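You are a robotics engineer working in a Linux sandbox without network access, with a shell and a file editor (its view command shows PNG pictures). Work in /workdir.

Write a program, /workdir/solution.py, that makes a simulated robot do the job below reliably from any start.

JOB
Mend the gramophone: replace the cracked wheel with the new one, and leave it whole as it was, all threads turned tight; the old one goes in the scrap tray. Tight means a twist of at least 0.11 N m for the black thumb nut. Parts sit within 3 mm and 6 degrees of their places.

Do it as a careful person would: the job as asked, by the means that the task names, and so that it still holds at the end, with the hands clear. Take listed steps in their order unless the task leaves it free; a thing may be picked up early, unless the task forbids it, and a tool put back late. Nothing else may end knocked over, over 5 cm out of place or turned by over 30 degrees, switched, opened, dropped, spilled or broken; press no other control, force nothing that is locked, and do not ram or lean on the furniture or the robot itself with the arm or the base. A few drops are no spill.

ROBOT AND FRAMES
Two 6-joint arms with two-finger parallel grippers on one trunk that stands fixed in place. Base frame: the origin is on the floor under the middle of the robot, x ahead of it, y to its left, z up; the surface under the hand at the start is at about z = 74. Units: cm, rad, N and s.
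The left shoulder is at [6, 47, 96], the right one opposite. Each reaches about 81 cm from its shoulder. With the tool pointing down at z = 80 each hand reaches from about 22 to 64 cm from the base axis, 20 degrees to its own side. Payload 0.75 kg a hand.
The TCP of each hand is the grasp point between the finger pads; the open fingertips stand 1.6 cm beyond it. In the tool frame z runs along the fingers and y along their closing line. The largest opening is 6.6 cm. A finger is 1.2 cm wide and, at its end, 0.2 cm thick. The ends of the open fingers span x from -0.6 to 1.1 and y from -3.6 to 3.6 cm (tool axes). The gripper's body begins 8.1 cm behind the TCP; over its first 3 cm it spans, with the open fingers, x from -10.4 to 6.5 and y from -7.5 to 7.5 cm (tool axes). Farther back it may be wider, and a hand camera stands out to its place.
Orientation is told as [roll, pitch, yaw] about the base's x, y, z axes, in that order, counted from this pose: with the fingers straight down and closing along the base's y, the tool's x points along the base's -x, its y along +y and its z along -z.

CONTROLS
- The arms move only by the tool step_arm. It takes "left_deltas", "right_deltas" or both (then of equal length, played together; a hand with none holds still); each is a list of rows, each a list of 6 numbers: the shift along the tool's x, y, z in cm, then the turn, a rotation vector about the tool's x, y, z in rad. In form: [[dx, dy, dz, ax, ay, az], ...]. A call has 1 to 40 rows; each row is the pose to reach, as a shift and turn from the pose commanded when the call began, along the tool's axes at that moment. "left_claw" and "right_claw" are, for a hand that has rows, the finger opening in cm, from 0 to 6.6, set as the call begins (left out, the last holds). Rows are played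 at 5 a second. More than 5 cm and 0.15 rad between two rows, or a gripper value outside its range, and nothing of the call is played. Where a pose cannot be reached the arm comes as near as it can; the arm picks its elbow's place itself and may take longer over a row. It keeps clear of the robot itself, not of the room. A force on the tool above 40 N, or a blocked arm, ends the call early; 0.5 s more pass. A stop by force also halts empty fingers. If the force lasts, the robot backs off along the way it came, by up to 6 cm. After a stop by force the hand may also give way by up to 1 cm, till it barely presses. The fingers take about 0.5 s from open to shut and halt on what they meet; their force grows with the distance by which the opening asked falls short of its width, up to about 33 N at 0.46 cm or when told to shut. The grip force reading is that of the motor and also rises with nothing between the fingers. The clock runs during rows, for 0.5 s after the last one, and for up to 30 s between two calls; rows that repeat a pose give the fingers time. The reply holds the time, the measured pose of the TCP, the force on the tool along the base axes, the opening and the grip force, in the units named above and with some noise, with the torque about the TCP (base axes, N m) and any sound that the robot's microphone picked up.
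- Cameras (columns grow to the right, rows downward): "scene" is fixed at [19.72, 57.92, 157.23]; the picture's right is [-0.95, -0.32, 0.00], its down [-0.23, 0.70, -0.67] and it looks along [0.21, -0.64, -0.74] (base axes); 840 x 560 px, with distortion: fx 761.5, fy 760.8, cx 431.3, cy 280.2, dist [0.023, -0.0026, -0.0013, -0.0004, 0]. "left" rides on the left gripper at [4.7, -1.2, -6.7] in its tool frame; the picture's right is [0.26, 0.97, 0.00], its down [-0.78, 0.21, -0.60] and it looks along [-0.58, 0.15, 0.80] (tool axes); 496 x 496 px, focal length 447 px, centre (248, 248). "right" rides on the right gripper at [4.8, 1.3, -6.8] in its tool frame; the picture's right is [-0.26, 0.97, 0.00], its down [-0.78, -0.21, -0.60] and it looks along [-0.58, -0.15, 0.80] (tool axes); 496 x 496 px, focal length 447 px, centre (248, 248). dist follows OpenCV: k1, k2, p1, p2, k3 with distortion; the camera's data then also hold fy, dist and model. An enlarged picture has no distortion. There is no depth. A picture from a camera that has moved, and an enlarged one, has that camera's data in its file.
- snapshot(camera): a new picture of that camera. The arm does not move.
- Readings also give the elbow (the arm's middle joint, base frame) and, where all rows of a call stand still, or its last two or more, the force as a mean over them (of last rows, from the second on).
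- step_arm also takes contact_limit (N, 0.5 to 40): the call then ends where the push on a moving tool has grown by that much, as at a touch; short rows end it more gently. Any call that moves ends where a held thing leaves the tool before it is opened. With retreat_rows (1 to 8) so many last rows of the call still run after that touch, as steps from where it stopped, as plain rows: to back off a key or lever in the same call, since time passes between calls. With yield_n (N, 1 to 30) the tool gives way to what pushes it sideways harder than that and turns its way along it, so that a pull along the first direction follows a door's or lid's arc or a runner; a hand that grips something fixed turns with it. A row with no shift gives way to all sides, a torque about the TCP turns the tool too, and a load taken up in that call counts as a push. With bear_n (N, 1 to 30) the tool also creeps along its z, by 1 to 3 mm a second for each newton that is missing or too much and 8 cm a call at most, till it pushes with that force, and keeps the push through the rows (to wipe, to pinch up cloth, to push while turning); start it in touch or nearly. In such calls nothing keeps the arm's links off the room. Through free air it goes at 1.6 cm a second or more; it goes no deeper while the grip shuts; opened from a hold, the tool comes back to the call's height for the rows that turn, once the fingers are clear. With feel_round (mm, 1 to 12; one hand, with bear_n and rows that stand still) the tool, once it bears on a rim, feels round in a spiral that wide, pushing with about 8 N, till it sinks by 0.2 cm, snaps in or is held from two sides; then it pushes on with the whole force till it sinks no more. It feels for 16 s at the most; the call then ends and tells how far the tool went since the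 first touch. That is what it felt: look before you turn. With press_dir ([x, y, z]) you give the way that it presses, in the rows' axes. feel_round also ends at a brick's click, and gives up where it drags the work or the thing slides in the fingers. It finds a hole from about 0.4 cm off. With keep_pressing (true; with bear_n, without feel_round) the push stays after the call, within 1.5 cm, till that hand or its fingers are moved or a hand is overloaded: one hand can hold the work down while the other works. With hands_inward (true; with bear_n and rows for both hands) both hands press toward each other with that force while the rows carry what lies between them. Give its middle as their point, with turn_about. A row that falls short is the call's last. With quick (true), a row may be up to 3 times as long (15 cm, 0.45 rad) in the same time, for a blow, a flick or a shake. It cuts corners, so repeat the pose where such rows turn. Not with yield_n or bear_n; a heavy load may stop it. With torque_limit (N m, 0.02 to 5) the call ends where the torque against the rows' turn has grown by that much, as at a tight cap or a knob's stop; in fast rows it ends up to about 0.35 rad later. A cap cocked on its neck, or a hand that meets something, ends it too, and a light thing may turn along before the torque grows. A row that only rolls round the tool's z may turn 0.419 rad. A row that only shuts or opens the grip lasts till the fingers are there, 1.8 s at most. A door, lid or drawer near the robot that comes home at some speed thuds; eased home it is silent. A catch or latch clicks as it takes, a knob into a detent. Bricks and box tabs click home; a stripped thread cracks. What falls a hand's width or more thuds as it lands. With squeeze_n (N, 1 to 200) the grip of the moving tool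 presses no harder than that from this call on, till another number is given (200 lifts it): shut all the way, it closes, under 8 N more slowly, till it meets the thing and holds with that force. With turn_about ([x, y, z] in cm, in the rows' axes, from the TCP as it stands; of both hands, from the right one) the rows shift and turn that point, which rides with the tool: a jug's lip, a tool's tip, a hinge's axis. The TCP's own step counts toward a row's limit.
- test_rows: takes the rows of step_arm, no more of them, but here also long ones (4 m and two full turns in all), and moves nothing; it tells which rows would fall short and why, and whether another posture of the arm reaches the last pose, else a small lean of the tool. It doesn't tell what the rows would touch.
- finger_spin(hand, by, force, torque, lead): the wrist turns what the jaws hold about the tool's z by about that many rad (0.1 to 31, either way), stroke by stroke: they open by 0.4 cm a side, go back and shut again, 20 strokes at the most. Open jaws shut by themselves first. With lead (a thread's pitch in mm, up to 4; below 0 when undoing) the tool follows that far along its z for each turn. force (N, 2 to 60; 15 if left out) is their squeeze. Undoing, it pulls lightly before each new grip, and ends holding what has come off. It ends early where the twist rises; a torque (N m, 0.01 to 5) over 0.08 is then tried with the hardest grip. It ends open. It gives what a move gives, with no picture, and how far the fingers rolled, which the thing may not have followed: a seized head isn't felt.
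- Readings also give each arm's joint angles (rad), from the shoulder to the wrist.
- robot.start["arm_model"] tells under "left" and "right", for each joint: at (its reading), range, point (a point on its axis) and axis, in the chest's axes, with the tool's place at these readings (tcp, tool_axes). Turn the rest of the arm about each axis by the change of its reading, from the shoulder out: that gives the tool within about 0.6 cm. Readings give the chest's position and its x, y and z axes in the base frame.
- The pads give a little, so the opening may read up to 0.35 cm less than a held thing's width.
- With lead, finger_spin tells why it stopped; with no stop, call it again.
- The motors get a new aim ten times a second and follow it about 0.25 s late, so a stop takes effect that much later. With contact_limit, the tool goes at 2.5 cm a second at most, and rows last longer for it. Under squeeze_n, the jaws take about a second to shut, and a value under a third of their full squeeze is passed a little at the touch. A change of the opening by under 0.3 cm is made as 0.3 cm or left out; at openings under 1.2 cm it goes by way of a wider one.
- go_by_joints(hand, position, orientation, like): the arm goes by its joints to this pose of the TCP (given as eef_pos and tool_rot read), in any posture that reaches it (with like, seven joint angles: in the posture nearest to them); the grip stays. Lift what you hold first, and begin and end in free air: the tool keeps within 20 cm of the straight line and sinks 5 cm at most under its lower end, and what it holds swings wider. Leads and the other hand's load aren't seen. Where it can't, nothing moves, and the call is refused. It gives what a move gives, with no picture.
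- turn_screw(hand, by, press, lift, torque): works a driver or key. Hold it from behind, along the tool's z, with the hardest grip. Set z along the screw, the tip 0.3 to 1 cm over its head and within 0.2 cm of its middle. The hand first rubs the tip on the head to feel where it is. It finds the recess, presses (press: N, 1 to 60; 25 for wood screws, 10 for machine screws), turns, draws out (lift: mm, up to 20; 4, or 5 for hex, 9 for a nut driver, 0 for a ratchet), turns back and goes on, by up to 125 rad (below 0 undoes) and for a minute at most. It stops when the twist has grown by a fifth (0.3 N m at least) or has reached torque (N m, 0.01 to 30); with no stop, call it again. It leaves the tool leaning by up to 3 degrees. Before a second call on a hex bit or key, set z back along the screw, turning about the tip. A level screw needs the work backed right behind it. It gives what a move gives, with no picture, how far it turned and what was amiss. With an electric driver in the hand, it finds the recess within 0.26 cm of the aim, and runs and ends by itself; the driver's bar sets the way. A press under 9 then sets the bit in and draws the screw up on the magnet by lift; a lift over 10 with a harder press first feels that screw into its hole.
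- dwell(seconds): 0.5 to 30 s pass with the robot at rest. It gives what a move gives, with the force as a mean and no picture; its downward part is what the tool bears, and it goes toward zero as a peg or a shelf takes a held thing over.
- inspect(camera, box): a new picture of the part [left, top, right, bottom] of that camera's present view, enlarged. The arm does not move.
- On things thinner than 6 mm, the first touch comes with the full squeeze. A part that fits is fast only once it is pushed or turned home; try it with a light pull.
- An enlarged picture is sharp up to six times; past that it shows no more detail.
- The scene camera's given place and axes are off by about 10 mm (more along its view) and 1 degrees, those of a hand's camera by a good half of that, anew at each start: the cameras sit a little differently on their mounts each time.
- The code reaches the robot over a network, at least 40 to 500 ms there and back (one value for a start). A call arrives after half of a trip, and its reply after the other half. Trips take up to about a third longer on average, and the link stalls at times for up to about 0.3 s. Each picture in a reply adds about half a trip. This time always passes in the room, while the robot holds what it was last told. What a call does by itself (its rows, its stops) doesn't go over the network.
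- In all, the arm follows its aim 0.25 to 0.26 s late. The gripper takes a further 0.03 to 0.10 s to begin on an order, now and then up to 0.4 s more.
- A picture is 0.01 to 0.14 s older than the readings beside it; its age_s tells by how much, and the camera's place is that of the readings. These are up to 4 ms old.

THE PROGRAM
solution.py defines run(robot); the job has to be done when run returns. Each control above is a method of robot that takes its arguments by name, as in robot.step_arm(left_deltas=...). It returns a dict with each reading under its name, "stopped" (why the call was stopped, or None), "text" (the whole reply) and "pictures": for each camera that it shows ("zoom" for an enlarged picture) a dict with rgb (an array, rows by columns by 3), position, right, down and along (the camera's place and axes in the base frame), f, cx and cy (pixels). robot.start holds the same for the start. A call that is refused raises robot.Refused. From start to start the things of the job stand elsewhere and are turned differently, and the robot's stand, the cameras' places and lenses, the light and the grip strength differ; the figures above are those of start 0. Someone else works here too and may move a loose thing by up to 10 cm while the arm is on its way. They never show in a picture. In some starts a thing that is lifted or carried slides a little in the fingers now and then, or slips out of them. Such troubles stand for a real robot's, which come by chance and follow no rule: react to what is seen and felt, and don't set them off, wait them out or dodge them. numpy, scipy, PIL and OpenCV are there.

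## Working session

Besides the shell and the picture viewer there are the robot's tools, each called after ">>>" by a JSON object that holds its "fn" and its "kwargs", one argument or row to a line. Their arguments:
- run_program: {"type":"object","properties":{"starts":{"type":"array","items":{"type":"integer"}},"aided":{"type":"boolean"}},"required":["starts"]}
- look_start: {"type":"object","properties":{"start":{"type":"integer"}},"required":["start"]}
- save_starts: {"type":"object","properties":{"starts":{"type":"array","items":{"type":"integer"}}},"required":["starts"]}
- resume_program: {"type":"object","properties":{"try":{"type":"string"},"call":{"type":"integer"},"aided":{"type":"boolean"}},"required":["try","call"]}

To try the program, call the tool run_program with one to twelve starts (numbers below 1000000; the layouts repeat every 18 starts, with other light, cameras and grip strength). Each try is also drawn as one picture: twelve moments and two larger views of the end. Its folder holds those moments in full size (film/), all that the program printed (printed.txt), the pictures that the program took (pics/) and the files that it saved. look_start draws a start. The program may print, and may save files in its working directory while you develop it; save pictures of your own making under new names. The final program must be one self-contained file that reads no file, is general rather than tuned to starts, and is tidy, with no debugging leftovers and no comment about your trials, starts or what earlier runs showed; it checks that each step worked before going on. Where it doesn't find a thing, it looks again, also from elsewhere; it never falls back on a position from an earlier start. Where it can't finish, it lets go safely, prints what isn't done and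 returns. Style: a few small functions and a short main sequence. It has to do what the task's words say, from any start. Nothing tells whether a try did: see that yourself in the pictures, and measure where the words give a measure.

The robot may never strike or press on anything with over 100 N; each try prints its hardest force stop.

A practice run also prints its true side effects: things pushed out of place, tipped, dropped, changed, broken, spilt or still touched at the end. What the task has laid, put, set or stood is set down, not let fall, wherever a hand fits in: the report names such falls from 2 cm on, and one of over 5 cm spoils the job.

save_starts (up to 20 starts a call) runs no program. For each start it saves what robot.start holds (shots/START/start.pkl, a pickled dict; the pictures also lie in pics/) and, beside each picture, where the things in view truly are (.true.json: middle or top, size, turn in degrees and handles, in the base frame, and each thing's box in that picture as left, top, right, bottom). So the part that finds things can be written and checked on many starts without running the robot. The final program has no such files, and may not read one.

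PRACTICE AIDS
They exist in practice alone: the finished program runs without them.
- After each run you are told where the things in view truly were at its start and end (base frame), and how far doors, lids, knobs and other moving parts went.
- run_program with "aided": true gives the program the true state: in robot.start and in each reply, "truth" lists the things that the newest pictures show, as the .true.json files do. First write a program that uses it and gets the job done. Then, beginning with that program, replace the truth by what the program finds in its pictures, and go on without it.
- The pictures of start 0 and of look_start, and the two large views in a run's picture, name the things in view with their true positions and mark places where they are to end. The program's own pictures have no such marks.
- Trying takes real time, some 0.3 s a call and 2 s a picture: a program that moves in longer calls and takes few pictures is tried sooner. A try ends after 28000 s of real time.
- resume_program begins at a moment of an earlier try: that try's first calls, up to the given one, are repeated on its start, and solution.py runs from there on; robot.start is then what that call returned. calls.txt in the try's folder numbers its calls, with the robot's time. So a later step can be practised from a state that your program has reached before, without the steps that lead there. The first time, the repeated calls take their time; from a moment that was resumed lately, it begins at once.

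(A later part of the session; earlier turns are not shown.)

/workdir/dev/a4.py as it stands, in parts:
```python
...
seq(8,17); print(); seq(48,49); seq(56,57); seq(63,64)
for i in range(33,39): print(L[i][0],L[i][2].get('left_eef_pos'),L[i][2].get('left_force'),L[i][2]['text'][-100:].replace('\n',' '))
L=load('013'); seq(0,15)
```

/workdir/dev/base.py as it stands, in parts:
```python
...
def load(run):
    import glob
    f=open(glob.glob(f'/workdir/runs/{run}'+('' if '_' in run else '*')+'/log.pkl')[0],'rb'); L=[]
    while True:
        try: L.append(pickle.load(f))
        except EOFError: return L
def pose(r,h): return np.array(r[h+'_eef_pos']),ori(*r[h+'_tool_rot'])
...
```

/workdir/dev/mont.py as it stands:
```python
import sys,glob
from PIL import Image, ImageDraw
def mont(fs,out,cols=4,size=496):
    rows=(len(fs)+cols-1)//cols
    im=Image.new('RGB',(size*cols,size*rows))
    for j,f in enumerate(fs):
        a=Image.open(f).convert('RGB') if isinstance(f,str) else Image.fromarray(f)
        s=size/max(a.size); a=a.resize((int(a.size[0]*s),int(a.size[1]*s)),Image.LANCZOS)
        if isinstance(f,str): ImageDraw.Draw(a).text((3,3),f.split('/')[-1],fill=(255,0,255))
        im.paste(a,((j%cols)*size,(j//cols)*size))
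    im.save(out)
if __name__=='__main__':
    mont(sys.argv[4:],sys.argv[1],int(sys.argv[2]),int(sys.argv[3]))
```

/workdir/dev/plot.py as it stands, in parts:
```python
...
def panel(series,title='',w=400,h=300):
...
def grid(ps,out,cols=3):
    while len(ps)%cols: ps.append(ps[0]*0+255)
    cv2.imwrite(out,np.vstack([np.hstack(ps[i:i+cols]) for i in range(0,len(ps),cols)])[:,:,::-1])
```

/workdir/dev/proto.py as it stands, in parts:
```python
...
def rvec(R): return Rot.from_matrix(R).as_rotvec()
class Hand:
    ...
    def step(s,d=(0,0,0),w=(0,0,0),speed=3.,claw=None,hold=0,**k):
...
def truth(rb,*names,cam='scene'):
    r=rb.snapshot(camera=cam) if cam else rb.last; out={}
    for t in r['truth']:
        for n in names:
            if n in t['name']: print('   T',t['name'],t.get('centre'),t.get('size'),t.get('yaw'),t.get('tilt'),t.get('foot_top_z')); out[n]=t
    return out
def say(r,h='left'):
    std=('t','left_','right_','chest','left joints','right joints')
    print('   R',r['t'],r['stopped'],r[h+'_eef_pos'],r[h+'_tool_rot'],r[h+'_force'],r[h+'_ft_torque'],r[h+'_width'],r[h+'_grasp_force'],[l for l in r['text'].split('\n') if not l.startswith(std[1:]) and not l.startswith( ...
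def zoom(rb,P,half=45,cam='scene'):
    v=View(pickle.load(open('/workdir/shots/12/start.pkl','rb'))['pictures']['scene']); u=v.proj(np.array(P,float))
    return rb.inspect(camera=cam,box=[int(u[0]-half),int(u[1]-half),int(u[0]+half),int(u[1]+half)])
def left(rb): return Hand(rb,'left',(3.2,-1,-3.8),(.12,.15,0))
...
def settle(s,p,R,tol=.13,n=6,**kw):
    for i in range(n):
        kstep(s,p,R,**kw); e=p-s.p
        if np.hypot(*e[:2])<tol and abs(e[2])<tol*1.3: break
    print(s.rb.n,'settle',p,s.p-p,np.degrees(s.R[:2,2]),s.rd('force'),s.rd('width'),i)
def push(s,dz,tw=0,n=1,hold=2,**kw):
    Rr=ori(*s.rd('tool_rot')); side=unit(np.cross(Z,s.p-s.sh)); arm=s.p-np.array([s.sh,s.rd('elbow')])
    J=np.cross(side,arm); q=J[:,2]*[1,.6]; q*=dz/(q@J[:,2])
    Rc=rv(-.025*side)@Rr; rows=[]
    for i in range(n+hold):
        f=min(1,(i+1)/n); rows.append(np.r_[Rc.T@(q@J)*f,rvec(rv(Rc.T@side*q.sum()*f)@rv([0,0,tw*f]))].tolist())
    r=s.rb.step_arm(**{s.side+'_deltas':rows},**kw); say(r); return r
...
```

```bash
cd /workdir && python3 - <<'E'
import sys,json; sys.path.insert(0,'/workdir/dev')
from base import *
import glob
for i in range(18):
    if i==3: continue
    st=pickle.load(open(f'shots/{i}/start.pkl','rb')); T={}
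    for f in glob.glob(f'shots/{i}/pics/*.true.json'):
        for t in json.load(open(f))['things']: T[t['name']]=t
    S=np.array(T['gramophone platter']['centre']); g=lambda n:(T[n]['centre'],T[n].get('yaw'),T[n].get('tilt')) if n in T else None
    print(i,S[:2],np.hypot(S[0]-6,S[1]-47).round(1),'wheel',g('new wheel'),'board',g('spares board'),'tray',g('scrap tray'),st['chest position'])
m=st['arm_model']['left']; print(json.dumps(m))
E
```

```text
0 [43.5 15.5] 49.0 wheel ([31.9, -6.3, 75.2], -52.0, 17) board ([33.9, -12.7, 74.4], -105.0, 0) tray ([50.1, -11.4, 75.5], -95.0, 0) [-0.01, 0.01, 96.02]
1 [43.5 10.5] 52.3 wheel ([33.8, -15.8, 75.4], -28.0, 0) board ([30.8, -19.8, 74.4], -98.0, 0) tray ([50.0, -15.7, 75.5], -70.0, 0) [0.01, -0.01, 96.0]
2 [48.5 15.5] 52.9 wheel ([44.0, -13.0, 75.3], -162.0, 19) board ([39.6, -10.9, 74.4], -105.0, 0) tray ([54.7, -15.0, 75.5], -89.0, 0) [-0.01, -0.01, 96.0]
4 [43.5 15.5] 49.0 wheel ([30.1, -9.1, 75.4], -179.0, 0) board ([34.5, -12.0, 74.4], -90.0, 0) tray ([47.6, -17.2, 75.5], -108.0, 0) [-0.01, 0.0, 95.99]
5 [43.5 10.5] 52.3 wheel ([32.7, -21.0, 75.2], 50.0, 15) board ([34.3, -14.8, 74.4], -84.0, 0) tray ([47.0, -18.6, 75.5], -84.0, 0) [-0.02, -0.01, 96.0]
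6 [43.5 15.5] 49.0 wheel ([36.8, -8.2, 75.4], 161.0, 0) board ([34.1, -12.1, 74.4], -108.0, 0) tray ([48.4, -14.8, 75.5], -100.0, 0) [0.0, 0.03, 95.98]
7 [53.5 15.5] 57.0 wheel ([43.4, -14.4, 75.4], -108.0, 0) board ([44.1, -10.1, 74.4], -73.0, 0) tray ([58.0, -13.4, 75.5], -88.0, 0) [0.01, -0.01, 95.99]
8 [48.5 15.5] 52.9 wheel ([42.8, -17.2, 75.4], -48.0, 0) board ([39.9, -12.5, 74.4], -91.0, 0) tray ([56.0, -15.4, 75.5], -119.0, 0) [-0.0, -0.02, 95.99]
9 [43.5 10.5] 52.3 wheel ([31.2, -22.4, 75.4], 111.0, 0) board ([34.9, -22.3, 74.4], -79.0, 0) tray ([49.2, -16.8, 75.5], -100.0, 0) [0.0, -0.01, 95.99]
10 [48.5 10.5] 56.0 wheel ([39.7, -23.0, 75.4], 73.0, 0) board ([39.5, -18.4, 74.4], -116.0, 0) tray ([53.4, -21.7, 75.5], -94.0, 0) [-0.02, -0.0, 95.99]
11 [43.5 15.5] 49.0 wheel ([37.4, -15.1, 75.4], -98.0, 0) board ([32.7, -12.7, 74.4], -85.0, 0) tray ([49.6, -16.4, 75.5], -85.0, 0) [-0.0, 0.01, 95.99]
12 [43.5 10.5] 52.3 wheel ([34.2, -11.2, 75.2], -18.0, 17) board ([33.5, -17.0, 74.4], -89.0, 0) tray ([48.4, -18.4, 75.5], -100.0, 0) [-0.0, 0.01, 95.99]
13 [43.5 20.5] 45.9 wheel ([33.3, -8.3, 75.4], -21.0, 0) board ([37.2, -10.3, 74.4], -85.0, 0) tray ([50.7, -4.8, 75.5], -81.0, 0) [-0.01, -0.0, 96.01]
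14 [48.5 10.5] 56.0 wheel ([35.2, -18.0, 75.4], 151.0, 0) board ([39.2, -15.3, 74.4], -89.0, 0) tray ([53.6, -14.2, 75.5], -80.0, 0) [-0.01, 0.01, 96.01]
15 [43.5 10.5] 52.3 wheel ([30.5, -14.7, 75.4], 98.0, 0) board ([32.6, -15.7, 74.4], -100.0, 0) tray ([50.6, -19.0, 75.5], -100.0, 0) [-0.0, 0.01, 96.0]
16 [48.5 10.5] 56.0 wheel ([39.8, -11.2, 75.2], 129.0, 17) board ([37.8, -16.6, 74.4], -97.0, 0) tray ([53.9, -15.8, 75.5], -98.0, 0) [0.01, -0.01, 95.98]
17 [48.5 20.5] 50.1 wheel ([35.4, -12.0, 75.4], 173.0, 0) board ([36.1, -7.1, 74.4], -82.0, 0) tray ([55.0, -12.9, 75.5], -121.0, 0) [-0.01, 0.0, 95.99]
{"at": [0.70058, 0.10612, 0.0, 1.46276, 0.00087, 1.59645, 0.69726], "range": [[-3.05433, 3.05433], [-1.81514, 1.22173], [0.0, 0.0], [0.03491, 3.10669], [-3.05433, 3.05433], [-1.8326, 2.19911], [-3.05433, 3.05433]], "point": [[6.0, 47.0, -4.8], [6.0, 47.0, 0.0], [6.0, 47.0, 0.0], [12.95, 41.14, 29.2], [28.24, 28.24, 29.24], [35.89, 21.8, 29.26], [35.69, 21.95, 18.79]], "axis": [[0.0, 0.0, -1.0], [0.6447, 0.7645, 0.0], [0.0, 0.0, 0.0], [0.6447, 0.7645, 0.0], [-0.7645, 0.6447, -0.002], [0.6447, 0.7645, -0.0008], [0.0186, -0.0146, 0.9997]], "slides": [false, false, false, false, false, false, false], "tcp": [35.53, 22.09, 9.29], "tool_axes": [[-0.9998, 0.0025, 0.0178], [0.0027, 0.9999, 0.0145], [-0.0178, 0.0146, -0.9997]]}
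```

```bash
cd /workdir && cat dev/plot.py; cat > solution.py <<'E'
import sys; sys.path.insert(0,'/workdir/dev')
from proto import *
def run(robot):
    rb=Log(robot); out=[]
    K={h:Kin(robot.start['arm_model'][h]) for h in('left','right')}
    cmd={h:pose(robot.start,h) for h in K}
    def to(T,n=1):
        k={}
        for h,(p,R) in T.items():
            p0,R0_=cmd[h]; row=np.r_[R0_.T@(p-p0),rvec(R0_.T@R)]
            k[h+'_deltas']=[(row*(i+1)/n).tolist() for i in range(n)]; cmd[h]=(p,R)
        return rb.step_arm(**k)
    for P in (([44,16,93.],[30,-28,86.]),([48,12,93.],[44,-20,86.])):
        r=to({h:(np.array(p),ori(0,0,0)) for h,p in zip(K,P)},12)
        q0={h:K[h].ik(*cmd[h],qof(r,h)) for h in K}
        for a in np.r_[0:30:3,30:-30:-3,-30:16:3]*1e-3:
            qc={h:q0[h]+a*np.array([1,1,-1,1,1,1]) for h in K}
            r=to({h:K[h].fk(qc[h])[:2] for h in K})
            for h in K:
                q=qof(r,h); J=K[h].fk(q)[2]
                out.append((h,P,qc[h],q,J.T@np.r_[np.array(r[h+'_force'])/100,r[h+'_ft_torque']]))
    pickle.dump(out,open('out.pkl','wb'))
E
```

```text
import numpy as np, cv2
COL=[(200,0,0),(0,140,0),(0,0,220),(200,120,0),(160,0,160),(0,150,150),(0,0,0)]
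def panel(series,title='',w=400,h=300):
    im=np.full((h,w,3),255,np.uint8)
    X=np.concatenate([s[0] for s in series]);Y=np.concatenate([s[1] for s in series])
    x0,x1,y0,y1=X.min(),X.max()+1e-9,Y.min(),Y.max()+1e-9
    for i,(x,y) in enumerate(series):
        P=np.c_[30+(np.array(x)-x0)/(x1-x0)*(w-40),h-20-(np.array(y)-y0)/(y1-y0)*(h-45)].astype(np.int32)
        cv2.polylines(im,[P],False,COL[i%7],1,cv2.LINE_AA)
        for p in P: cv2.circle(im,tuple(map(int,p)),2,COL[i%7],-1)
    cv2.putText(im,f'{title} x[{x0:.3g},{x1:.3g}] y[{y0:.3g},{y1:.3g}]',(5,14),0,.45,(0,0,0),1,cv2.LINE_AA)
    cv2.rectangle(im,(0,0),(w-1,h-1),(150,150,150))
    return im
def grid(ps,out,cols=3):
    while len(ps)%cols: ps.append(ps[0]*0+255)
    cv2.imwrite(out,np.vstack([np.hstack(ps[i:i+cols]) for i in range(0,len(ps),cols)])[:,:,::-1])
```

>>> {"fn": "run_program", "kwargs": {
  "starts": [12,7,1],
  "aided": true
}}

```text
start 12: the program ran to its end; ended at 78 s after 94 calls; force stops 0; side effects: none; picture: runs/021_start12/film.png
truly, at the start (base frame, cm): new wheel middle [34.2, -11.2, 75.2], turned -18.0 degrees; gramophone platter middle [43.5, 10.5, 82.6], turned -90.0 degrees; brass spacer middle [43.5, 10.5, 85.2], turned -90.0 degrees; black thumb nut middle [43.5, 10.5, 86.7], turned -90.0 degrees; scrap tray inside top [48.4, -18.4, 74.4], turned -100.0 degrees; spares board middle [33.5, -17.0, 74.4], turned -89.0 degrees; red portable gramophone middle [43.5, 8.0, 80.4], turned -90.0 degrees; scrap tray middle [48.4, -18.4, 75.5], turned -100.0 degrees
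truly, at the end (base frame, cm): gramophone platter middle [43.5, 10.5, 82.6], turned -90.0 degrees; brass spacer middle [43.5, 10.5, 85.2], turned -90.0 degrees; black thumb nut middle [43.5, 10.5, 86.7], turned -90.0 degrees; scrap tray inside top [48.4, -18.4, 74.4], turned -100.0 degrees; scrap tray middle [48.4, -18.4, 75.5], turned -100.0 degrees; spares board middle [33.5, -17.0, 74.4], turned -89.0 degrees; red portable gramophone middle [43.5, 8.0, 80.4], turned -90.0 degrees; gramophone leaflet middle [69.7, 14.5, 87.3], turned -100.0 degrees

start 7: the program ran to its end; ended at 80 s after 94 calls; force stops 0; side effects: none; picture: runs/021_start7/film.png
truly, at the start (base frame, cm): new wheel middle [43.4, -14.4, 75.4], turned -108.0 degrees; gramophone platter middle [53.5, 15.5, 82.6], turned -90.0 degrees; brass spacer middle [53.5, 15.5, 85.2], turned -90.0 degrees; black thumb nut middle [53.5, 15.5, 86.7], turned -90.0 degrees; scrap tray inside top [58.0, -13.4, 74.4], turned -88.0 degrees; spares board middle [44.1, -10.1, 74.4], turned -73.0 degrees; red portable gramophone middle [53.5, 13.0, 80.4], turned -90.0 degrees; scrap tray middle [58.0, -13.4, 75.5], turned -88.0 degrees
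truly, at the end (base frame, cm): new wheel middle [43.4, -14.4, 75.4], turned -108.0 degrees; gramophone platter middle [53.5, 15.5, 82.6], turned -90.0 degrees; brass spacer middle [53.5, 15.5, 85.2], turned -90.0 degrees; black thumb nut middle [53.5, 15.5, 86.7], turned -90.0 degrees; scrap tray inside top [58.0, -13.4, 74.4], turned -88.0 degrees; spares board middle [44.1, -10.1, 74.4], turned -73.0 degrees; red portable gramophone middle [53.5, 13.0, 80.4], turned -90.0 degrees; scrap tray middle [58.0, -13.4, 75.5], turned -88.0 degrees; gramophone leaflet middle [79.2, 18.6, 87.3], turned -98.0 degrees
truly, parts that move: props drawer slides from 0 (shut) to 328 (open) mm: 0 at the start, 0 to 0 on the way, 0 at the end

start 1: the program ran to its end; ended at 123 s after 94 calls; force stops 0; side effects: none; picture: runs/021_start1/film.png
truly, at the start (base frame, cm): new wheel middle [33.8, -15.8, 75.4], turned -28.0 degrees; gramophone platter middle [43.5, 10.5, 82.6], turned -90.0 degrees; brass spacer middle [43.5, 10.5, 85.2], turned -90.0 degrees; black thumb nut middle [43.5, 10.5, 86.7], turned -90.0 degrees; scrap tray inside top [50.0, -15.7, 74.4], turned -70.0 degrees; spares board middle [30.8, -19.8, 74.4], turned -98.0 degrees; scrap tray middle [50.0, -15.7, 75.5], turned -70.0 degrees; red portable gramophone middle [43.5, 8.0, 80.4], turned -90.0 degrees
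truly, at the end (base frame, cm): gramophone platter middle [43.5, 10.5, 82.6], turned -90.0 degrees; brass spacer middle [43.5, 10.5, 85.2], turned -90.0 degrees; black thumb nut middle [43.5, 10.5, 86.7], turned -90.0 degrees; scrap tray inside top [50.0, -15.7, 74.4], turned -70.0 degrees; scrap tray middle [50.0, -15.7, 75.5], turned -70.0 degrees; red portable gramophone middle [43.5, 8.0, 80.4], turned -90.0 degrees; gramophone leaflet middle [70.6, 6.3, 87.3], turned -94.0 degrees
truly, parts that move: props drawer slides from 0 (shut) to 328 (open) mm: 0 at the start, 0 to 0 on the way, 0 at the end
```

```bash
cd /workdir && cat > dev/a5.py <<'E'
from base import *
from plot import *
ps=[]
for s in (12,7,1):
    O=pickle.load(open(f'/workdir/runs/021_start{s}/out.pkl','rb')); G={}
    for h,P,qc,q,t in O: G.setdefault((h,P[0][0]),[]).append((qc,q,t))
    for j in range(6):
        se=[]
        for k,v in G.items():
            v=np.array(v); se.append(((v[:,0,j]-v[0,0,j])*1e3,(v[:,1,j]-v[0,0,j])*1e3))
        ps.append(panel(se,f's{s} j{j}',330,330))
    for k,v in G.items():
        v=np.array(v); e=(v[:,0]-v[:,1])*1e3; sg=np.array([1,1,-1,1,1,1])
        up=e[42:].mean(0); dn=e[25:31].mean(0)
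        print(s,k,'band',(up-dn)/2*sg,'mid',(up+dn)/2,'K',np.array([np.polyfit(e[:,j]/1e3,v[:,2,j],1)[0] for j in range(6)]).round())
grid(ps,'/workdir/pics/m.png',6)
E
cd dev && python3 a5.py
```

```text
12 ('left', 44) band [ 3.708 13.667  6.917  2.875  1.083  2.333] mid [ 1.726 -7.945  1.169 -6.138 -2.149  3.911] K [ -14.   20. -180.  -26.  -20.   -9.]
12 ('right', 44) band [ 3.583 10.     7.542  4.5    0.792  1.458] mid [  1.314  -0.079   0.863 -13.366   0.836  10.394] K [ -15.    9. -150.  -20.   96.   -6.]
12 ('left', 48) band [ 4.917 14.417  5.583  2.75   1.625  4.458] mid [  1.225 -14.554   5.405  -4.26   -6.157   3.094] K [ -33.   19. -160.  -23.  -45.   -9.]
12 ('right', 48) band [ 2.917 13.833  8.833  3.333  4.417  2.5  ] mid [ -0.273  -9.058   4.302 -11.328  -3.764   7.529] K [ -17.    6. -168.  -23.  119.   -8.]
7 ('left', 44) band [ 3.792 12.167  6.583  4.333  1.083  3.375] mid [ 0.711 -5.26  -0.286 -3.776 -2.256  1.636] K [ -15.   22. -194.  -29.   51.  -10.]
7 ('right', 44) band [3.667 8.042 6.958 2.5   2.958 1.042] mid [ 1.289  0.388  1.334 -9.953  0.178  6.911] K [ -27.   15. -170.  -26.  108.  -11.]
7 ('left', 48) band [ 4.    14.458  7.208  4.208  1.25   5.   ] mid [ 1.201 -9.766  3.9   -4.9   -4.276  3.304] K [ -32.   21. -120.  -23.   29.   -9.]
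7 ('right', 48) band [ 5.125 11.5    6.583  3.292  1.167  4.208] mid [-0.693 -7.936  2.137 -8.618 -2.067  4.153] K [ -19.    9. -170.  -31.  119.  -11.]
1 ('left', 44) band [ 4.167 12.833  6.833  4.417  0.292  1.   ] mid [  0.475 -10.482   4.927  -3.355  -3.319   0.78 ] K [ -22.   34. -169.  -23.  113.  -10.]
1 ('right', 44) band [5.917 7.792 6.458 2.417 0.875 4.833] mid [ 1.985  1.349 -0.24  -6.288  0.739  6.952] K [ -18.   18. -149.  -35.   40.   -8.]
1 ('left', 48) band [ 4.958 19.375 12.875  2.417  5.5    1.083] mid [  2.378 -16.341  10.741  -4.87   -5.238   1.737] K [ -14.   26. -144.  -20.  103.  -11.]
1 ('right', 48) band [ 6.125 14.042  8.458  3.208  1.583  3.167] mid [-0.784 -6.048  1.613 -7.456 -1.901  1.993] K [ -19.   10. -141.  -28.   35.  -12.]
```

View /workdir/pics/m.png

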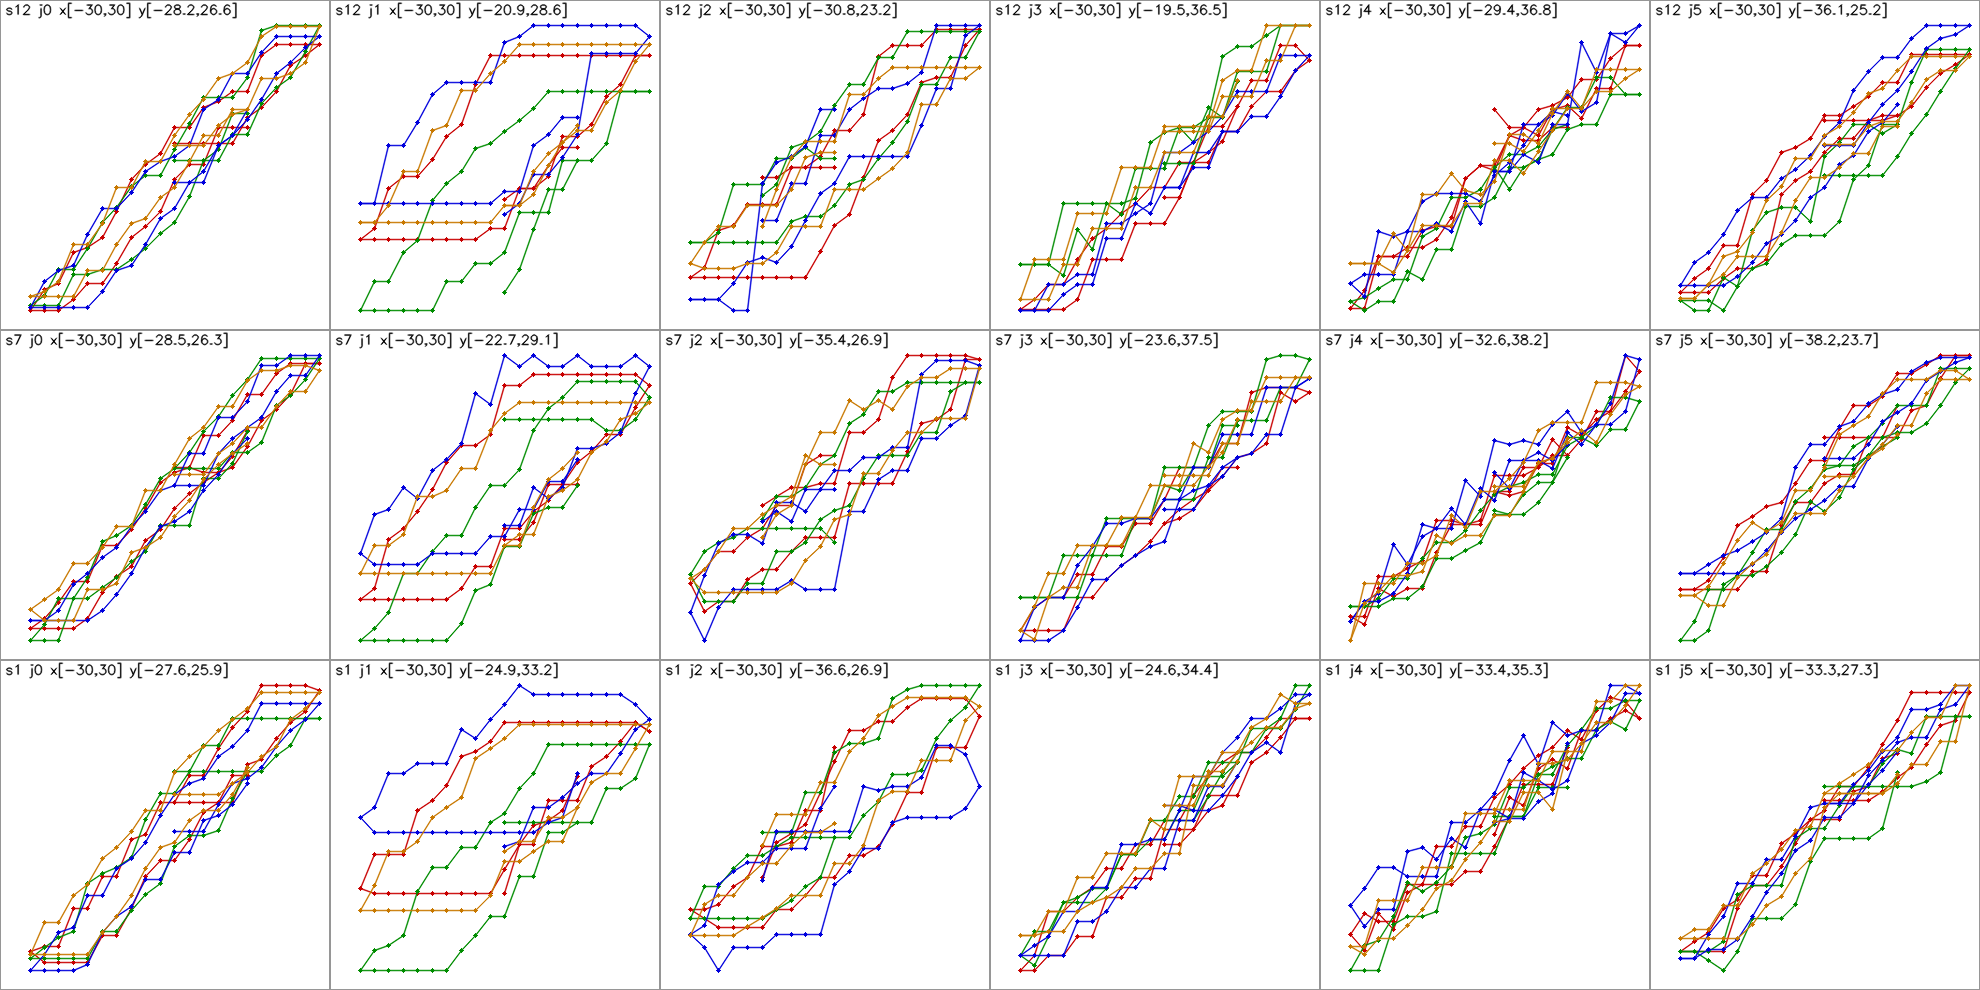

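```bash
cd /workdir && python3 - <<'E'
import sys; sys.path.insert(0,'/workdir/dev')
from vis import *
from mont import mont
ims=[]
for i,(n,k,r) in enumerate(load('004')):
    if 'left_eef_pos' in r: last=r
    if n=='snapshot' and k['camera']!='scene':
        h=k['camera']; print(i,h,last[h+'_eef_pos'],last[h+'_tool_rot'],last[h+'_width'])
        im=r['pictures'][h]['rgb']; im=(255*(im/255.)**.5).astype(np.uint8); cv2.putText(im,str(i),(5,25),0,.9,(255,0,255),2); ims.append(im)
mont(ims,'pics/m.png',6,330)
E
```

```text
5 left [31.45, 10.52, 101.79] [0.004, 0.002, 0.002] 6.61
10 left [39.78, 10.23, 103.6] [-0.01, 0.316, 0.0] 6.61
15 left [43.67, 10.16, 95.62] [-0.012, -0.016, 0.002] 6.61
20 left [43.42, 10.56, 95.13] [0.0, 0.005, -0.75] 6.61
25 left [43.45, 10.53, 94.88] [-0.003, 0.002, -1.501] 6.61
30 left [43.43, 10.53, 94.9] [0.004, 0.006, 0.599] 6.61
35 left [35.4, 18.57, 100.06] [-0.002, 0.0, -0.756] 6.61
40 left [43.7, 24.6, 100.02] [0.002, 0.0, -1.501] 6.61
45 left [43.42, 32.62, 91.99] [-0.002, -0.005, -1.7] 6.61
50 left [28.44, 5.43, 91.98] [0.0, 0.002, 0.197] 6.61
55 left [43.55, 10.61, 90.43] [0.01, 0.004, -0.005] 6.61
60 left [39.05, 35.2, 82.75] [-0.012, -0.019, 0.0] 6.61
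62 left [38.93, 35.26, 82.65] [-0.01, -0.012, 0.0] 5.01
64 left [38.95, 35.26, 82.63] [-0.01, -0.014, 0.0] 3.0
66 left [38.97, 35.27, 82.61] [-0.01, -0.016, 0.002] 1.51
68 left [38.96, 35.28, 82.59] [-0.011, -0.018, 0.002] 0.0
71 right [26.86, -10.56, 105.64] [-0.017, 0.012, 0.004] 6.61
73 right [26.82, -10.66, 105.65] [-0.021, 0.014, 0.003] 5.01
75 right [26.89, -10.59, 105.63] [-0.019, 0.01, 0.004] 3.0
77 right [26.88, -10.68, 105.67] [-0.023, 0.012, 0.003] 1.51
79 right [26.86, -10.53, 105.63] [-0.015, 0.012, 0.003] 0.0
```

View /workdir/pics/m.png

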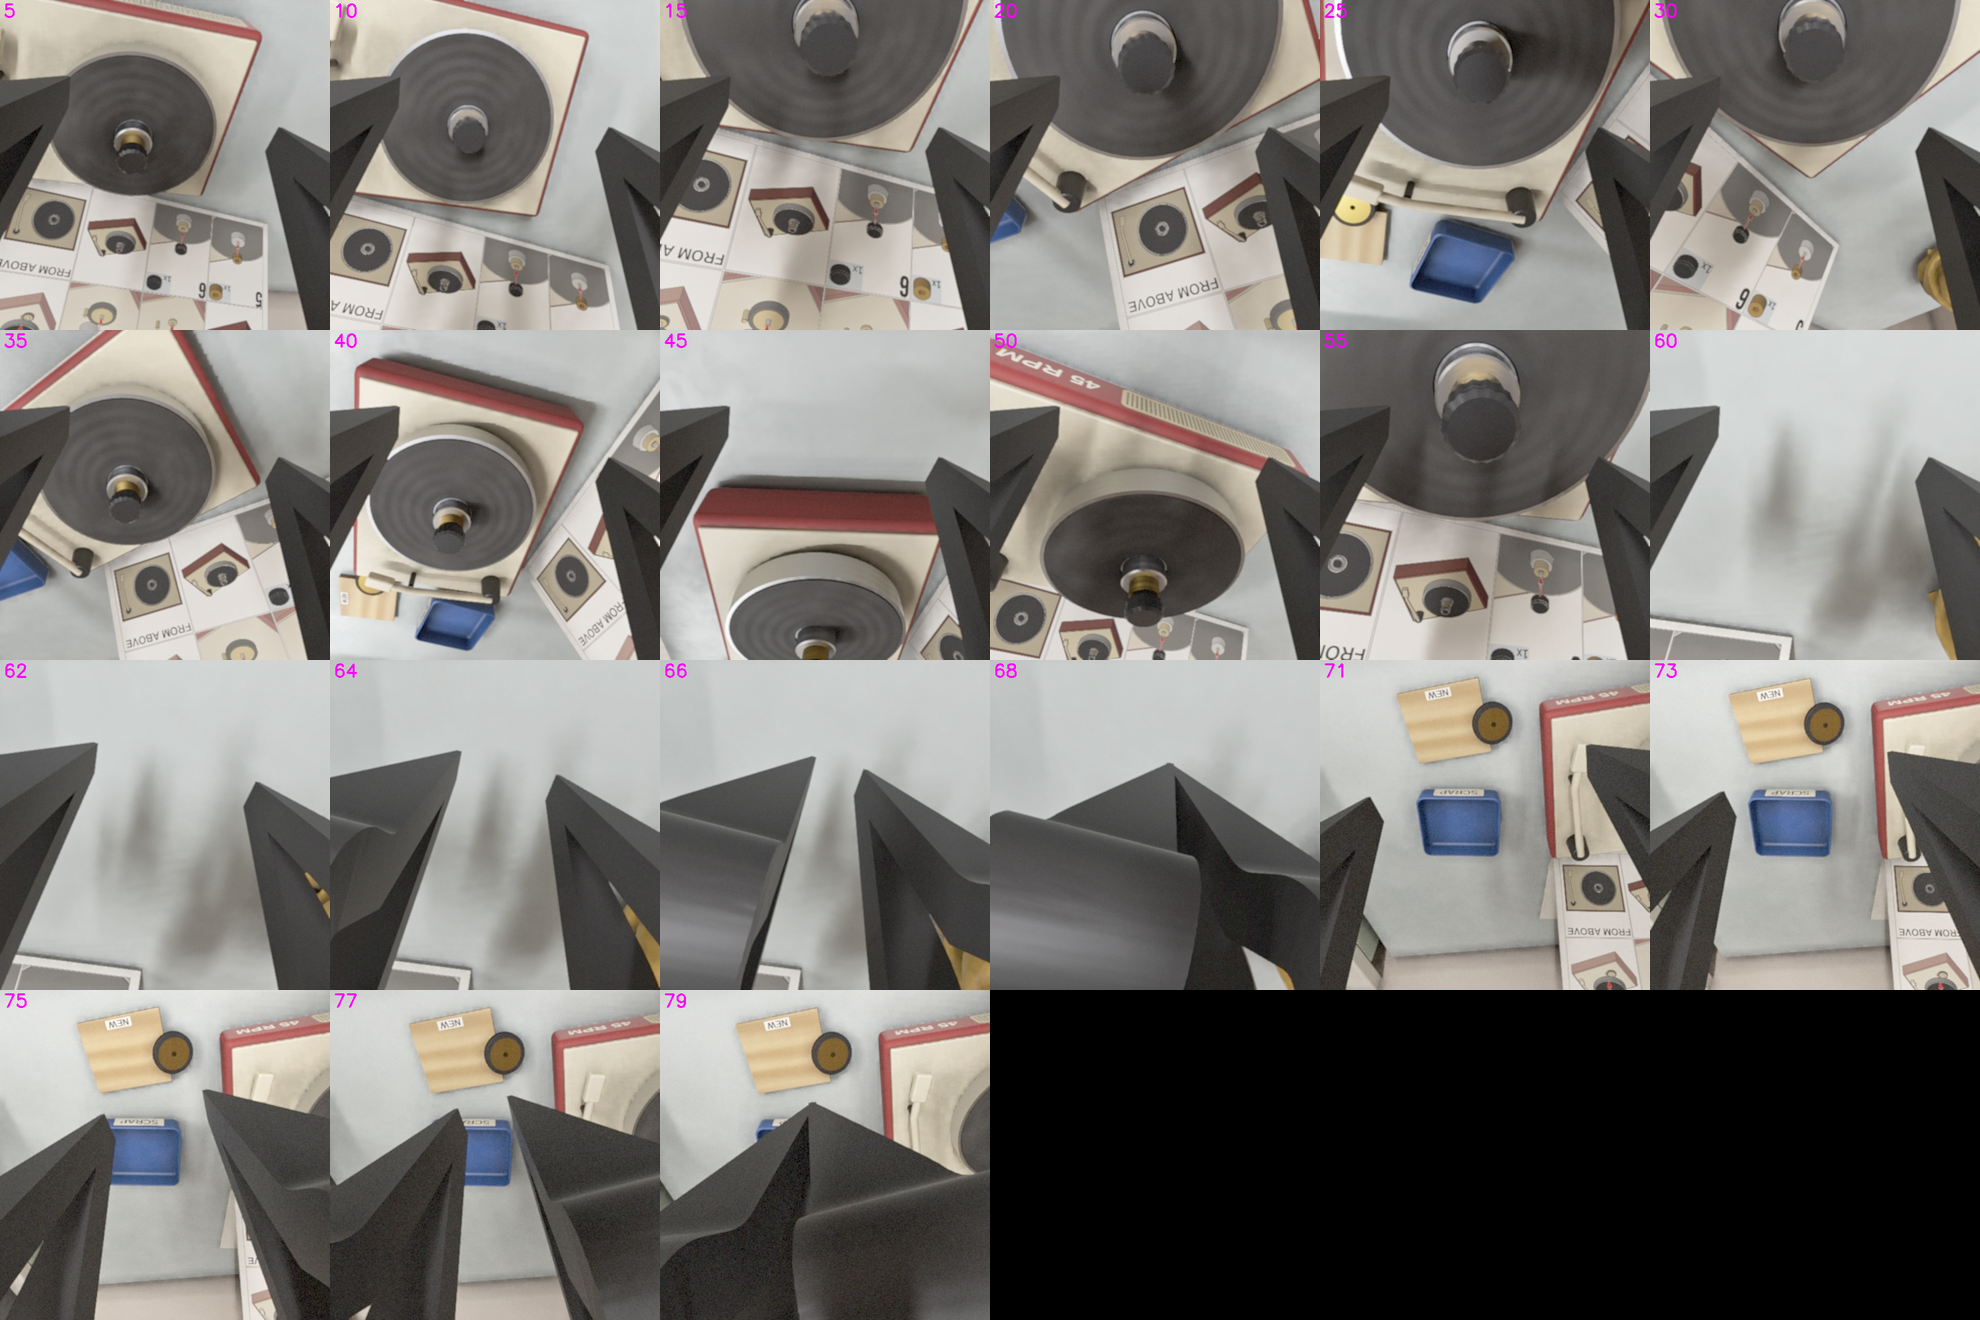

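```bash
cd /workdir && cat runs/008_start12/solution.py | head -40; cat > solution.py <<'E'
import sys; sys.path.insert(0,'/workdir/dev')
from proto import *
def run(robot):
    rb=Log(robot); L=left(rb); L.shift=np.array([.0,.1,0]); say(robot.start)
    t=truth(rb,'nut','portable','platter',cam='left'); L.step()
    S=np.array([43.5,10.5,0]); A=ori(0,0,2.0)
    settle(L,S+90*Z,L.R,n=1); L.step(w=[0,0,-3]); settle(L,S+89.5*Z,A); truth(rb,'nut',cam=None)
    settle(L,S+88.7*Z,A); truth(rb,'nut',cam=None)
    push(L,-1); truth(rb,'nut',cam=None)
    for i in range(12):
        r=rb.step_arm(left_deltas=[[0,0,.09*(k+1)/25,0,0,5.5*(k+1)/25] for k in range(25)],torque_limit=.15); say(r); truth(rb,'nut','platter',cam=None)
        if r['stopped']: break
        L.step(claw=4); L.step(w=[0,0,-5.5]); L.step(claw=0)
    for i in range(6):
        say(L.step(w=[0,0,.005],hold=3)); truth(rb,'nut','platter',cam=None)
E
```

```text
import sys; sys.path.insert(0,'/workdir/dev')
from proto import *
def run(robot):
    rb=Log(robot); L=left(rb)
    L.go(S+[0,0,91],ori(),claw=4.2); rb.snapshot(camera='scene')
    L.step(w=(0,0,L.rd('joint angles')[6]+2.9))
    L.down(S+[0,0,87.7])
    for i in range(9):
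        L.down(S+[0,0,87.7+.09*i])
        if L.p[2]<87.6+.09*i: L.step((0,0,87.7+.09*i-L.p[2]))
        say(L.step(claw=0))
        n=15; say(rb.step_arm(left_deltas=[[0,0,0,0,0,-5.8*(j+1)/n] for j in range(n)]))
        say(L.step((0,0,.7),speed=.35,hold=2)); t=truth(rb,'nut','portable',cam=None)
        if t['nut']['centre'][2]>87.0+.1*i: break
        L.step((0,0,-.6),claw=4.0)
        L.step(w=(0,0,5.8))
    zoom(rb,S+[0,0,87],45); rb.snapshot(camera='left')
```

>>> {"fn": "resume_program", "kwargs": {
  "try": "008_start12",
  "call": 53,
  "aided": true
}}

```text
start 12: the program ran to its end; ended at 196 s after 42 calls; force stops 0; side effects: gram nut is still touched; picture: runs/022_start12/film.png
truly, at the start (base frame, cm): new wheel middle [34.2, -11.2, 75.2], turned -18.0 degrees; gramophone platter middle [43.5, 10.5, 82.6], turned -90.0 degrees; brass spacer middle [43.5, 10.5, 85.2], turned -90.0 degrees; black thumb nut middle [43.5, 10.5, 86.7], turned -90.0 degrees; scrap tray inside top [48.4, -18.4, 74.4], turned -100.0 degrees; spares board middle [33.5, -17.0, 74.4], turned -89.0 degrees; red portable gramophone middle [43.5, 8.0, 80.4], turned -90.0 degrees; scrap tray middle [48.4, -18.4, 75.5], turned -100.0 degrees
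truly, at the end (base frame, cm): new wheel middle [34.2, -11.2, 75.2], turned -18.0 degrees; gramophone platter middle [43.4, 10.6, 82.6], turned -90.0 degrees; brass spacer middle [43.4, 10.6, 85.2], turned -90.0 degrees; black thumb nut middle [43.4, 10.6, 86.7], turned 71.0 degrees; scrap tray inside top [48.4, -18.4, 74.4], turned -100.0 degrees; red portable gramophone middle [43.4, 8.1, 80.4], turned -90.0 degrees; gramophone leaflet middle [69.7, 14.5, 87.3], turned -100.0 degrees; spares board middle [33.5, -17.0, 74.4], turned -89.0 degrees; scrap tray middle [48.4, -18.4, 75.5], turned -100.0 degrees
 [16.9, 16.9, 4.0] -90.0 0 [80.6, 84.6]
   T black thumb nut [43.4, 10.6, 86.9] [2.8, 2.8, 1.6] -61.0 0 [86.1, 87.7]
   R 174.6 None [43.22, 10.47, 87.01] [0.049, -0.019, 2.854] [-0.5, 0.0, -0.3] [0.05, -0.09, 0.08] 2.49 33.4 []
   T gramophone platter [43.4, 10.6, 82.6] [16.9, 16.9, 4.0] -90.0 0 [80.6, 84.6]
   T black thumb nut [43.4, 10.6, 86.8] [2.8, 2.8, 1.6] -12.0 0 [86.0, 87.6]
   R 188.0 stopped in row 23 (left hand): the torque grew by the amount asked; the commanded pose is now the measured one [43.17, 10.41, 86.87] [0.028, -0.045, -2.768] [1.6, -1.0, 0.3] [-0.01, 0.07, -0.26] 2.49 32.4 ['stopped in row 23 (left hand): the torque grew by the amount asked; the commanded pose is now the measured one']
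   T gramophone platter [43.4, 10.6, 82.6] [16.9, 16.9, 4.0] -90.0 0 [80.6, 84.6]
   T black thumb nut [43.4, 10.6, 86.7] [2.8, 2.8, 1.6] 71.0 0 [85.9, 87.5]
   R 189.4 None [43.17, 10.41, 86.87] [0.028, -0.045, -2.766] [0.4, 0.2, -0.6] [-0.04, -0.07, 0.0] 2.49 33.2 []
   T gramophone platter [43.4, 10.6, 82.6] [16.9, 16.9, 4.0] -90.0 0 [80.6, 84.6]
   T black thumb nut [43.4, 10.6, 86.7] [2.8, 2.8, 1.6] 71.0 0 [85.9, 87.5]
   R 190.7 None [43.17, 10.41, 86.87] [0.028, -0.045, -2.766] [-0.1, 0.0, 0.5] [0.0, -0.07, 0.01] 2.49 32.6 []
   T gramophone platter [43.4, 10.6, 82.6] [16.9, 16.9, 4.0] -90.0 0 [80.6, 84.6]
   T black thumb nut [43.4, 10.6, 86.7] [2.8, 2.8, 1.6] 71.0 0 [85.9, 87.5]
   R 192.1 None [43.17, 10.41, 86.87] [0.028, -0.045, -2.766] [-1.1, 1.5, -0.8] [-0.01, 0.05, 0.1] 2.49 32.8 []
   T gramophone platter [43.4, 10.6, 82.6] [16.9, 16.9, 4.0] -90.0 0 [80.6, 84.6]
   T black thumb nut [43.4, 10.6, 86.7] [2.8, 2.8, 1.6] 71.0 0 [85.9, 87.5]
   R 193.5 None [43.17, 10.41, 86.87] [0.028, -0.045, -2.766] [-2.1, 1.5, -0.1] [-0.02, 0.04, 0.17] 2.49 32.8 []
   T gramophone platter [43.4, 10.6, 82.6] [16.9, 16.9, 4.0] -90.0 0 [80.6, 84.6]
   T black thumb nut [43.4, 10.6, 86.7] [2.8, 2.8, 1.6] 71.0 0 [85.9, 87.5]
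   R 194.8 None [43.17, 10.42, 86.87] [0.028, -0.045, -2.772] [-2.7, 1.8, -0.1] [-0.05, 0.04, 0.21] 2.49 32.8 []
   T gramophone platter [43.4, 10.6, 82.6] [16.9, 16.9, 4.0] -90.0 0 [80.6, 84.6]
   T black thumb nut [43.4, 10.6, 86.7] [2.8, 2.8, 1.6] 71.0 0 [85.9, 87.5]
   R 196.2 None [43.18, 10.41, 86.87] [0.029, -0.045, -2.777] [-0.1, -1.5, -0.7] [-0.02, 0.05, 0.26] 2.49 33.7 []
   T gramophone platter [43.4, 10.6, 82.6] [16.9, 16.9, 4.0] -90.0 0 [80.6, 84.6]
   T black thumb nut [43.4, 10.6, 86.7] [2.8, 2.8, 1.6] 71.0 0 [85.9, 87.5]
```

```bash
cd /workdir && cut -c1-330 runs/022_start12/printed.txt
```

```text
   R 89.6 None [43.32, 10.47, 88.68] [0.056, 0.016, 2.166] [0.6, -1.2, -1.7] [0.04, 0.03, -0.05] 2.6 33.5 []
   T gramophone platter [43.4, 10.6, 82.6] [16.9, 16.9, 4.0] -90.0 0 [80.6, 84.6]
   T black thumb nut [43.4, 10.6, 87.7] [2.8, 2.8, 1.6] 76.0 2 [86.8, 88.6]
   T red portable gramophone [43.4, 8.1, 80.4] [27.0, 22.0, 12.8] -90.0 0 [74.0, 86.7]
3 settle [43.5 10.5 90. ] [-0.09 -0.12  0.39] [-1.152  0.445] [-0.5, 0.1, -0.8] 2.6 0
6 settle [43.5 10.5 89.5] [ 0.02 -0.03 -0.06] [-0.033 -0.129] [4.7, -5.2, -0.3] 2.6 1
   T black thumb nut [43.6, 10.5, 88.5] [2.8, 2.8, 1.6] 70.0 1 [87.7, 89.3]
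10 settle [43.5 10.5 88.7] [-0.06 -0.01  0.01] [-0.134 -0.178] [-0.5, -0.7, 0.8] 2.6 3
   T black thumb nut [43.6, 10.5, 87.7] [2.8, 2.8, 1.6] 70.0 1 [86.9, 88.6]
   R 101.0 None [43.31, 10.43, 88.27] [0.045, 0.035, 2.067] [-0.9, 1.1, 2.2] [0.02, -0.18, 0.02] 2.6 33.1 []
   T black thumb nut [43.4, 10.6, 87.3] [2.8, 2.8, 1.6] 70.0 0 [86.5, 88.1]
   R 108.2 None [43.36, 10.42, 88.16] [0.056, -0.009, 2.862] [-0.7, -0.8, 0.9] [0.19, -0.08, 0.1] 2.6 33.0 []
   T gramophone platter [43.4, 10.6, 82.6] [16.9, 16.9, 4.0] -90.0 0 [80.6, 84.6]
   T black thumb nut [43.4, 10.6, 87.2] [2.8, 2.8, 1.6] 116.0 0 [86.4, 88.0]
   R 121.1 None [43.25, 10.45, 87.77] [0.054, -0.014, 2.859] [3.2, -2.0, 6.1] [0.14, 0.05, 0.06] 2.66 33.3 []
   T gramophone platter [43.4, 10.6, 82.6] [16.9, 16.9, 4.0] -90.0 0 [80.6, 84.6]
   T black thumb nut [43.4, 10.6, 87.1] [2.8, 2.8, 1.6] 162.0 0 [86.3, 87.9]
   R 135.2 None [43.19, 10.49, 87.4] [0.051, -0.016, 2.855] [-2.8, 1.7, 0.1] [0.08, -0.16, 0.1] 2.46 32.2 []
   T gramophone platter [43.4, 10.6, 82.6] [16.9, 16.9, 4.0] -90.0 0 [80.6, 84.6]
   T black thumb nut [43.4, 10.6, 87.0] [2.8, 2.8, 1.6] -153.0 0 [86.2, 87.8]
   R 149.2 None [43.17, 10.49, 87.27] [0.049, -0.017, 2.855] [0.0, -1.6, 0.0] [-0.04, -0.07, 0.08] 2.52 33.0 []
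   T gramophone platter [43.4, 10.6, 82.6] [16.9, 16.9, 4.0] -90.0 0 [80.6, 84.6]
   T black thumb nut [43.4, 10.6, 87.0] [2.8, 2.8, 1.6] -106.0 0 [86.2, 87.8]
   R 160.1 None [43.21, 10.5, 87.11] [0.049, -0.018, 2.859] [2.5, -2.5, 0.2] [0.22, -0.07, 0.1] 2.46 33.4 []
   T gramophone platter [43.4, 10.6, 82.6] [16.9, 16.9, 4.0] -90.0 0 [80.6, 84.6]
   T black thumb nut [43.4, 10.6, 86.9] [2.8, 2.8, 1.6] -61.0 0 [86.1, 87.7]
   R 174.6 None [43.22, 10.47, 87.01] [0.049, -0.019, 2.854] [-0.5, 0.0, -0.3] [0.05, -0.09, 0.08] 2.49 33.4 []
   T gramophone platter [43.4, 10.6, 82.6] [16.9, 16.9, 4.0] -90.0 0 [80.6, 84.6]
   T black thumb nut [43.4, 10.6, 86.8] [2.8, 2.8, 1.6] -12.0 0 [86.0, 87.6]
   R 188.0 stopped in row 23 (left hand): the torque grew by the amount asked; the commanded pose is now the measured one [43.17, 10.41, 86.87] [0.028, -0.045, -2.768] [1.6, -1.0, 0.3] [-0.01, 0.07, -0.26] 2.49 32.4 ['stopped in row 23 (left hand): the torque grew by the amount asked; the commanded pose is now the measured one']
   T gramophone platter [43.4, 10.6, 82.6] [16.9, 16.9, 4.0] -90.0 0 [80.6, 84.6]
   T black thumb nut [43.4, 10.6, 86.7] [2.8, 2.8, 1.6] 71.0 0 [85.9, 87.5]
   R 189.4 None [43.17, 10.41, 86.87] [0.028, -0.045, -2.766] [0.4, 0.2, -0.6] [-0.04, -0.07, 0.0] 2.49 33.2 []
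   T gramophone platter [43.4, 10.6, 82.6] [16.9, 16.9, 4.0] -90.0 0 [80.6, 84.6]
   T black thumb nut [43.4, 10.6, 86.7] [2.8, 2.8, 1.6] 71.0 0 [85.9, 87.5]
   R 190.7 None [43.17, 10.41, 86.87] [0.028, -0.045, -2.766] [-0.1, 0.0, 0.5] [0.0, -0.07, 0.01] 2.49 32.6 []
   T gramophone platter [43.4, 10.6, 82.6] [16.9, 16.9, 4.0] -90.0 0 [80.6, 84.6]
   T black thumb nut [43.4, 10.6, 86.7] [2.8, 2.8, 1.6] 71.0 0 [85.9, 87.5]
   R 192.1 None [43.17, 10.41, 86.87] [0.028, -0.045, -2.766] [-1.1, 1.5, -0.8] [-0.01, 0.05, 0.1] 2.49 32.8 []
   T gramophone platter [43.4, 10.6, 82.6] [16.9, 16.9, 4.0] -90.0 0 [80.6, 84.6]
   T black thumb nut [43.4, 10.6, 86.7] [2.8, 2.8, 1.6] 71.0 0 [85.9, 87.5]
   R 193.5 None [43.17, 10.41, 86.87] [0.028, -0.045, -2.766] [-2.1, 1.5, -0.1] [-0.02, 0.04, 0.17] 2.49 32.8 []
   T gramophone platter [43.4, 10.6, 82.6] [16.9, 16.9, 4.0] -90.0 0 [80.6, 84.6]
   T black thumb nut [43.4, 10.6, 86.7] [2.8, 2.8, 1.6] 71.0 0 [85.9, 87.5]
   R 194.8 None [43.17, 10.42, 86.87] [0.028, -0.045, -2.772] [-2.7, 1.8, -0.1] [-0.05, 0.04, 0.21] 2.49 32.8 []
   T gramophone platter [43.4, 10.6, 82.6] [16.9, 16.9, 4.0] -90.0 0 [80.6, 84.6]
   T black thumb nut [43.4, 10.6, 86.7] [2.8, 2.8, 1.6] 71.0 0 [85.9, 87.5]
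   R 196.2 None [43.18, 10.41, 86.87] [0.029, -0.045, -2.777] [-0.1, -1.5, -0.7] [-0.02, 0.05, 0.26] 2.49 33.7 []
   T gramophone platter [43.4, 10.6, 82.6] [16.9, 16.9, 4.0] -90.0 0 [80.6, 84.6]
   T black thumb nut [43.4, 10.6, 86.7] [2.8, 2.8, 1.6] 71.0 0 [85.9, 87.5]
```

```bash
cd /workdir && cat > solution.py <<'E'
import sys; sys.path.insert(0,'/workdir/dev')
from proto import *
def run(robot):
    rb=Log(robot); L=left(rb); L.shift=np.array([.0,.1,0]); say(robot.start)
    t=truth(rb,'nut','portable','platter',cam='left'); L.step(claw=4)
    S=np.array([43.4,10.6,0]); A=ori(0,0,0)
    L.step(w=[0,0,-2.77]); settle(L,S+87.7*Z,A); L.step(claw=0)
    for i in range(14):
        say(L.step(w=[0,0,.01 if i<10 else .03],hold=2)); truth(rb,'nut',cam=None)
    say(L.step(w=[0,0,1],hold=2)); truth(rb,'nut','portable',cam=None)
    L.step(claw=4);L.step(claw=0)
    for i in range(10):
        say(L.step(w=[0,0,-.015],hold=2)); truth(rb,'nut',cam=None)
E
```

```text
(no output)
```

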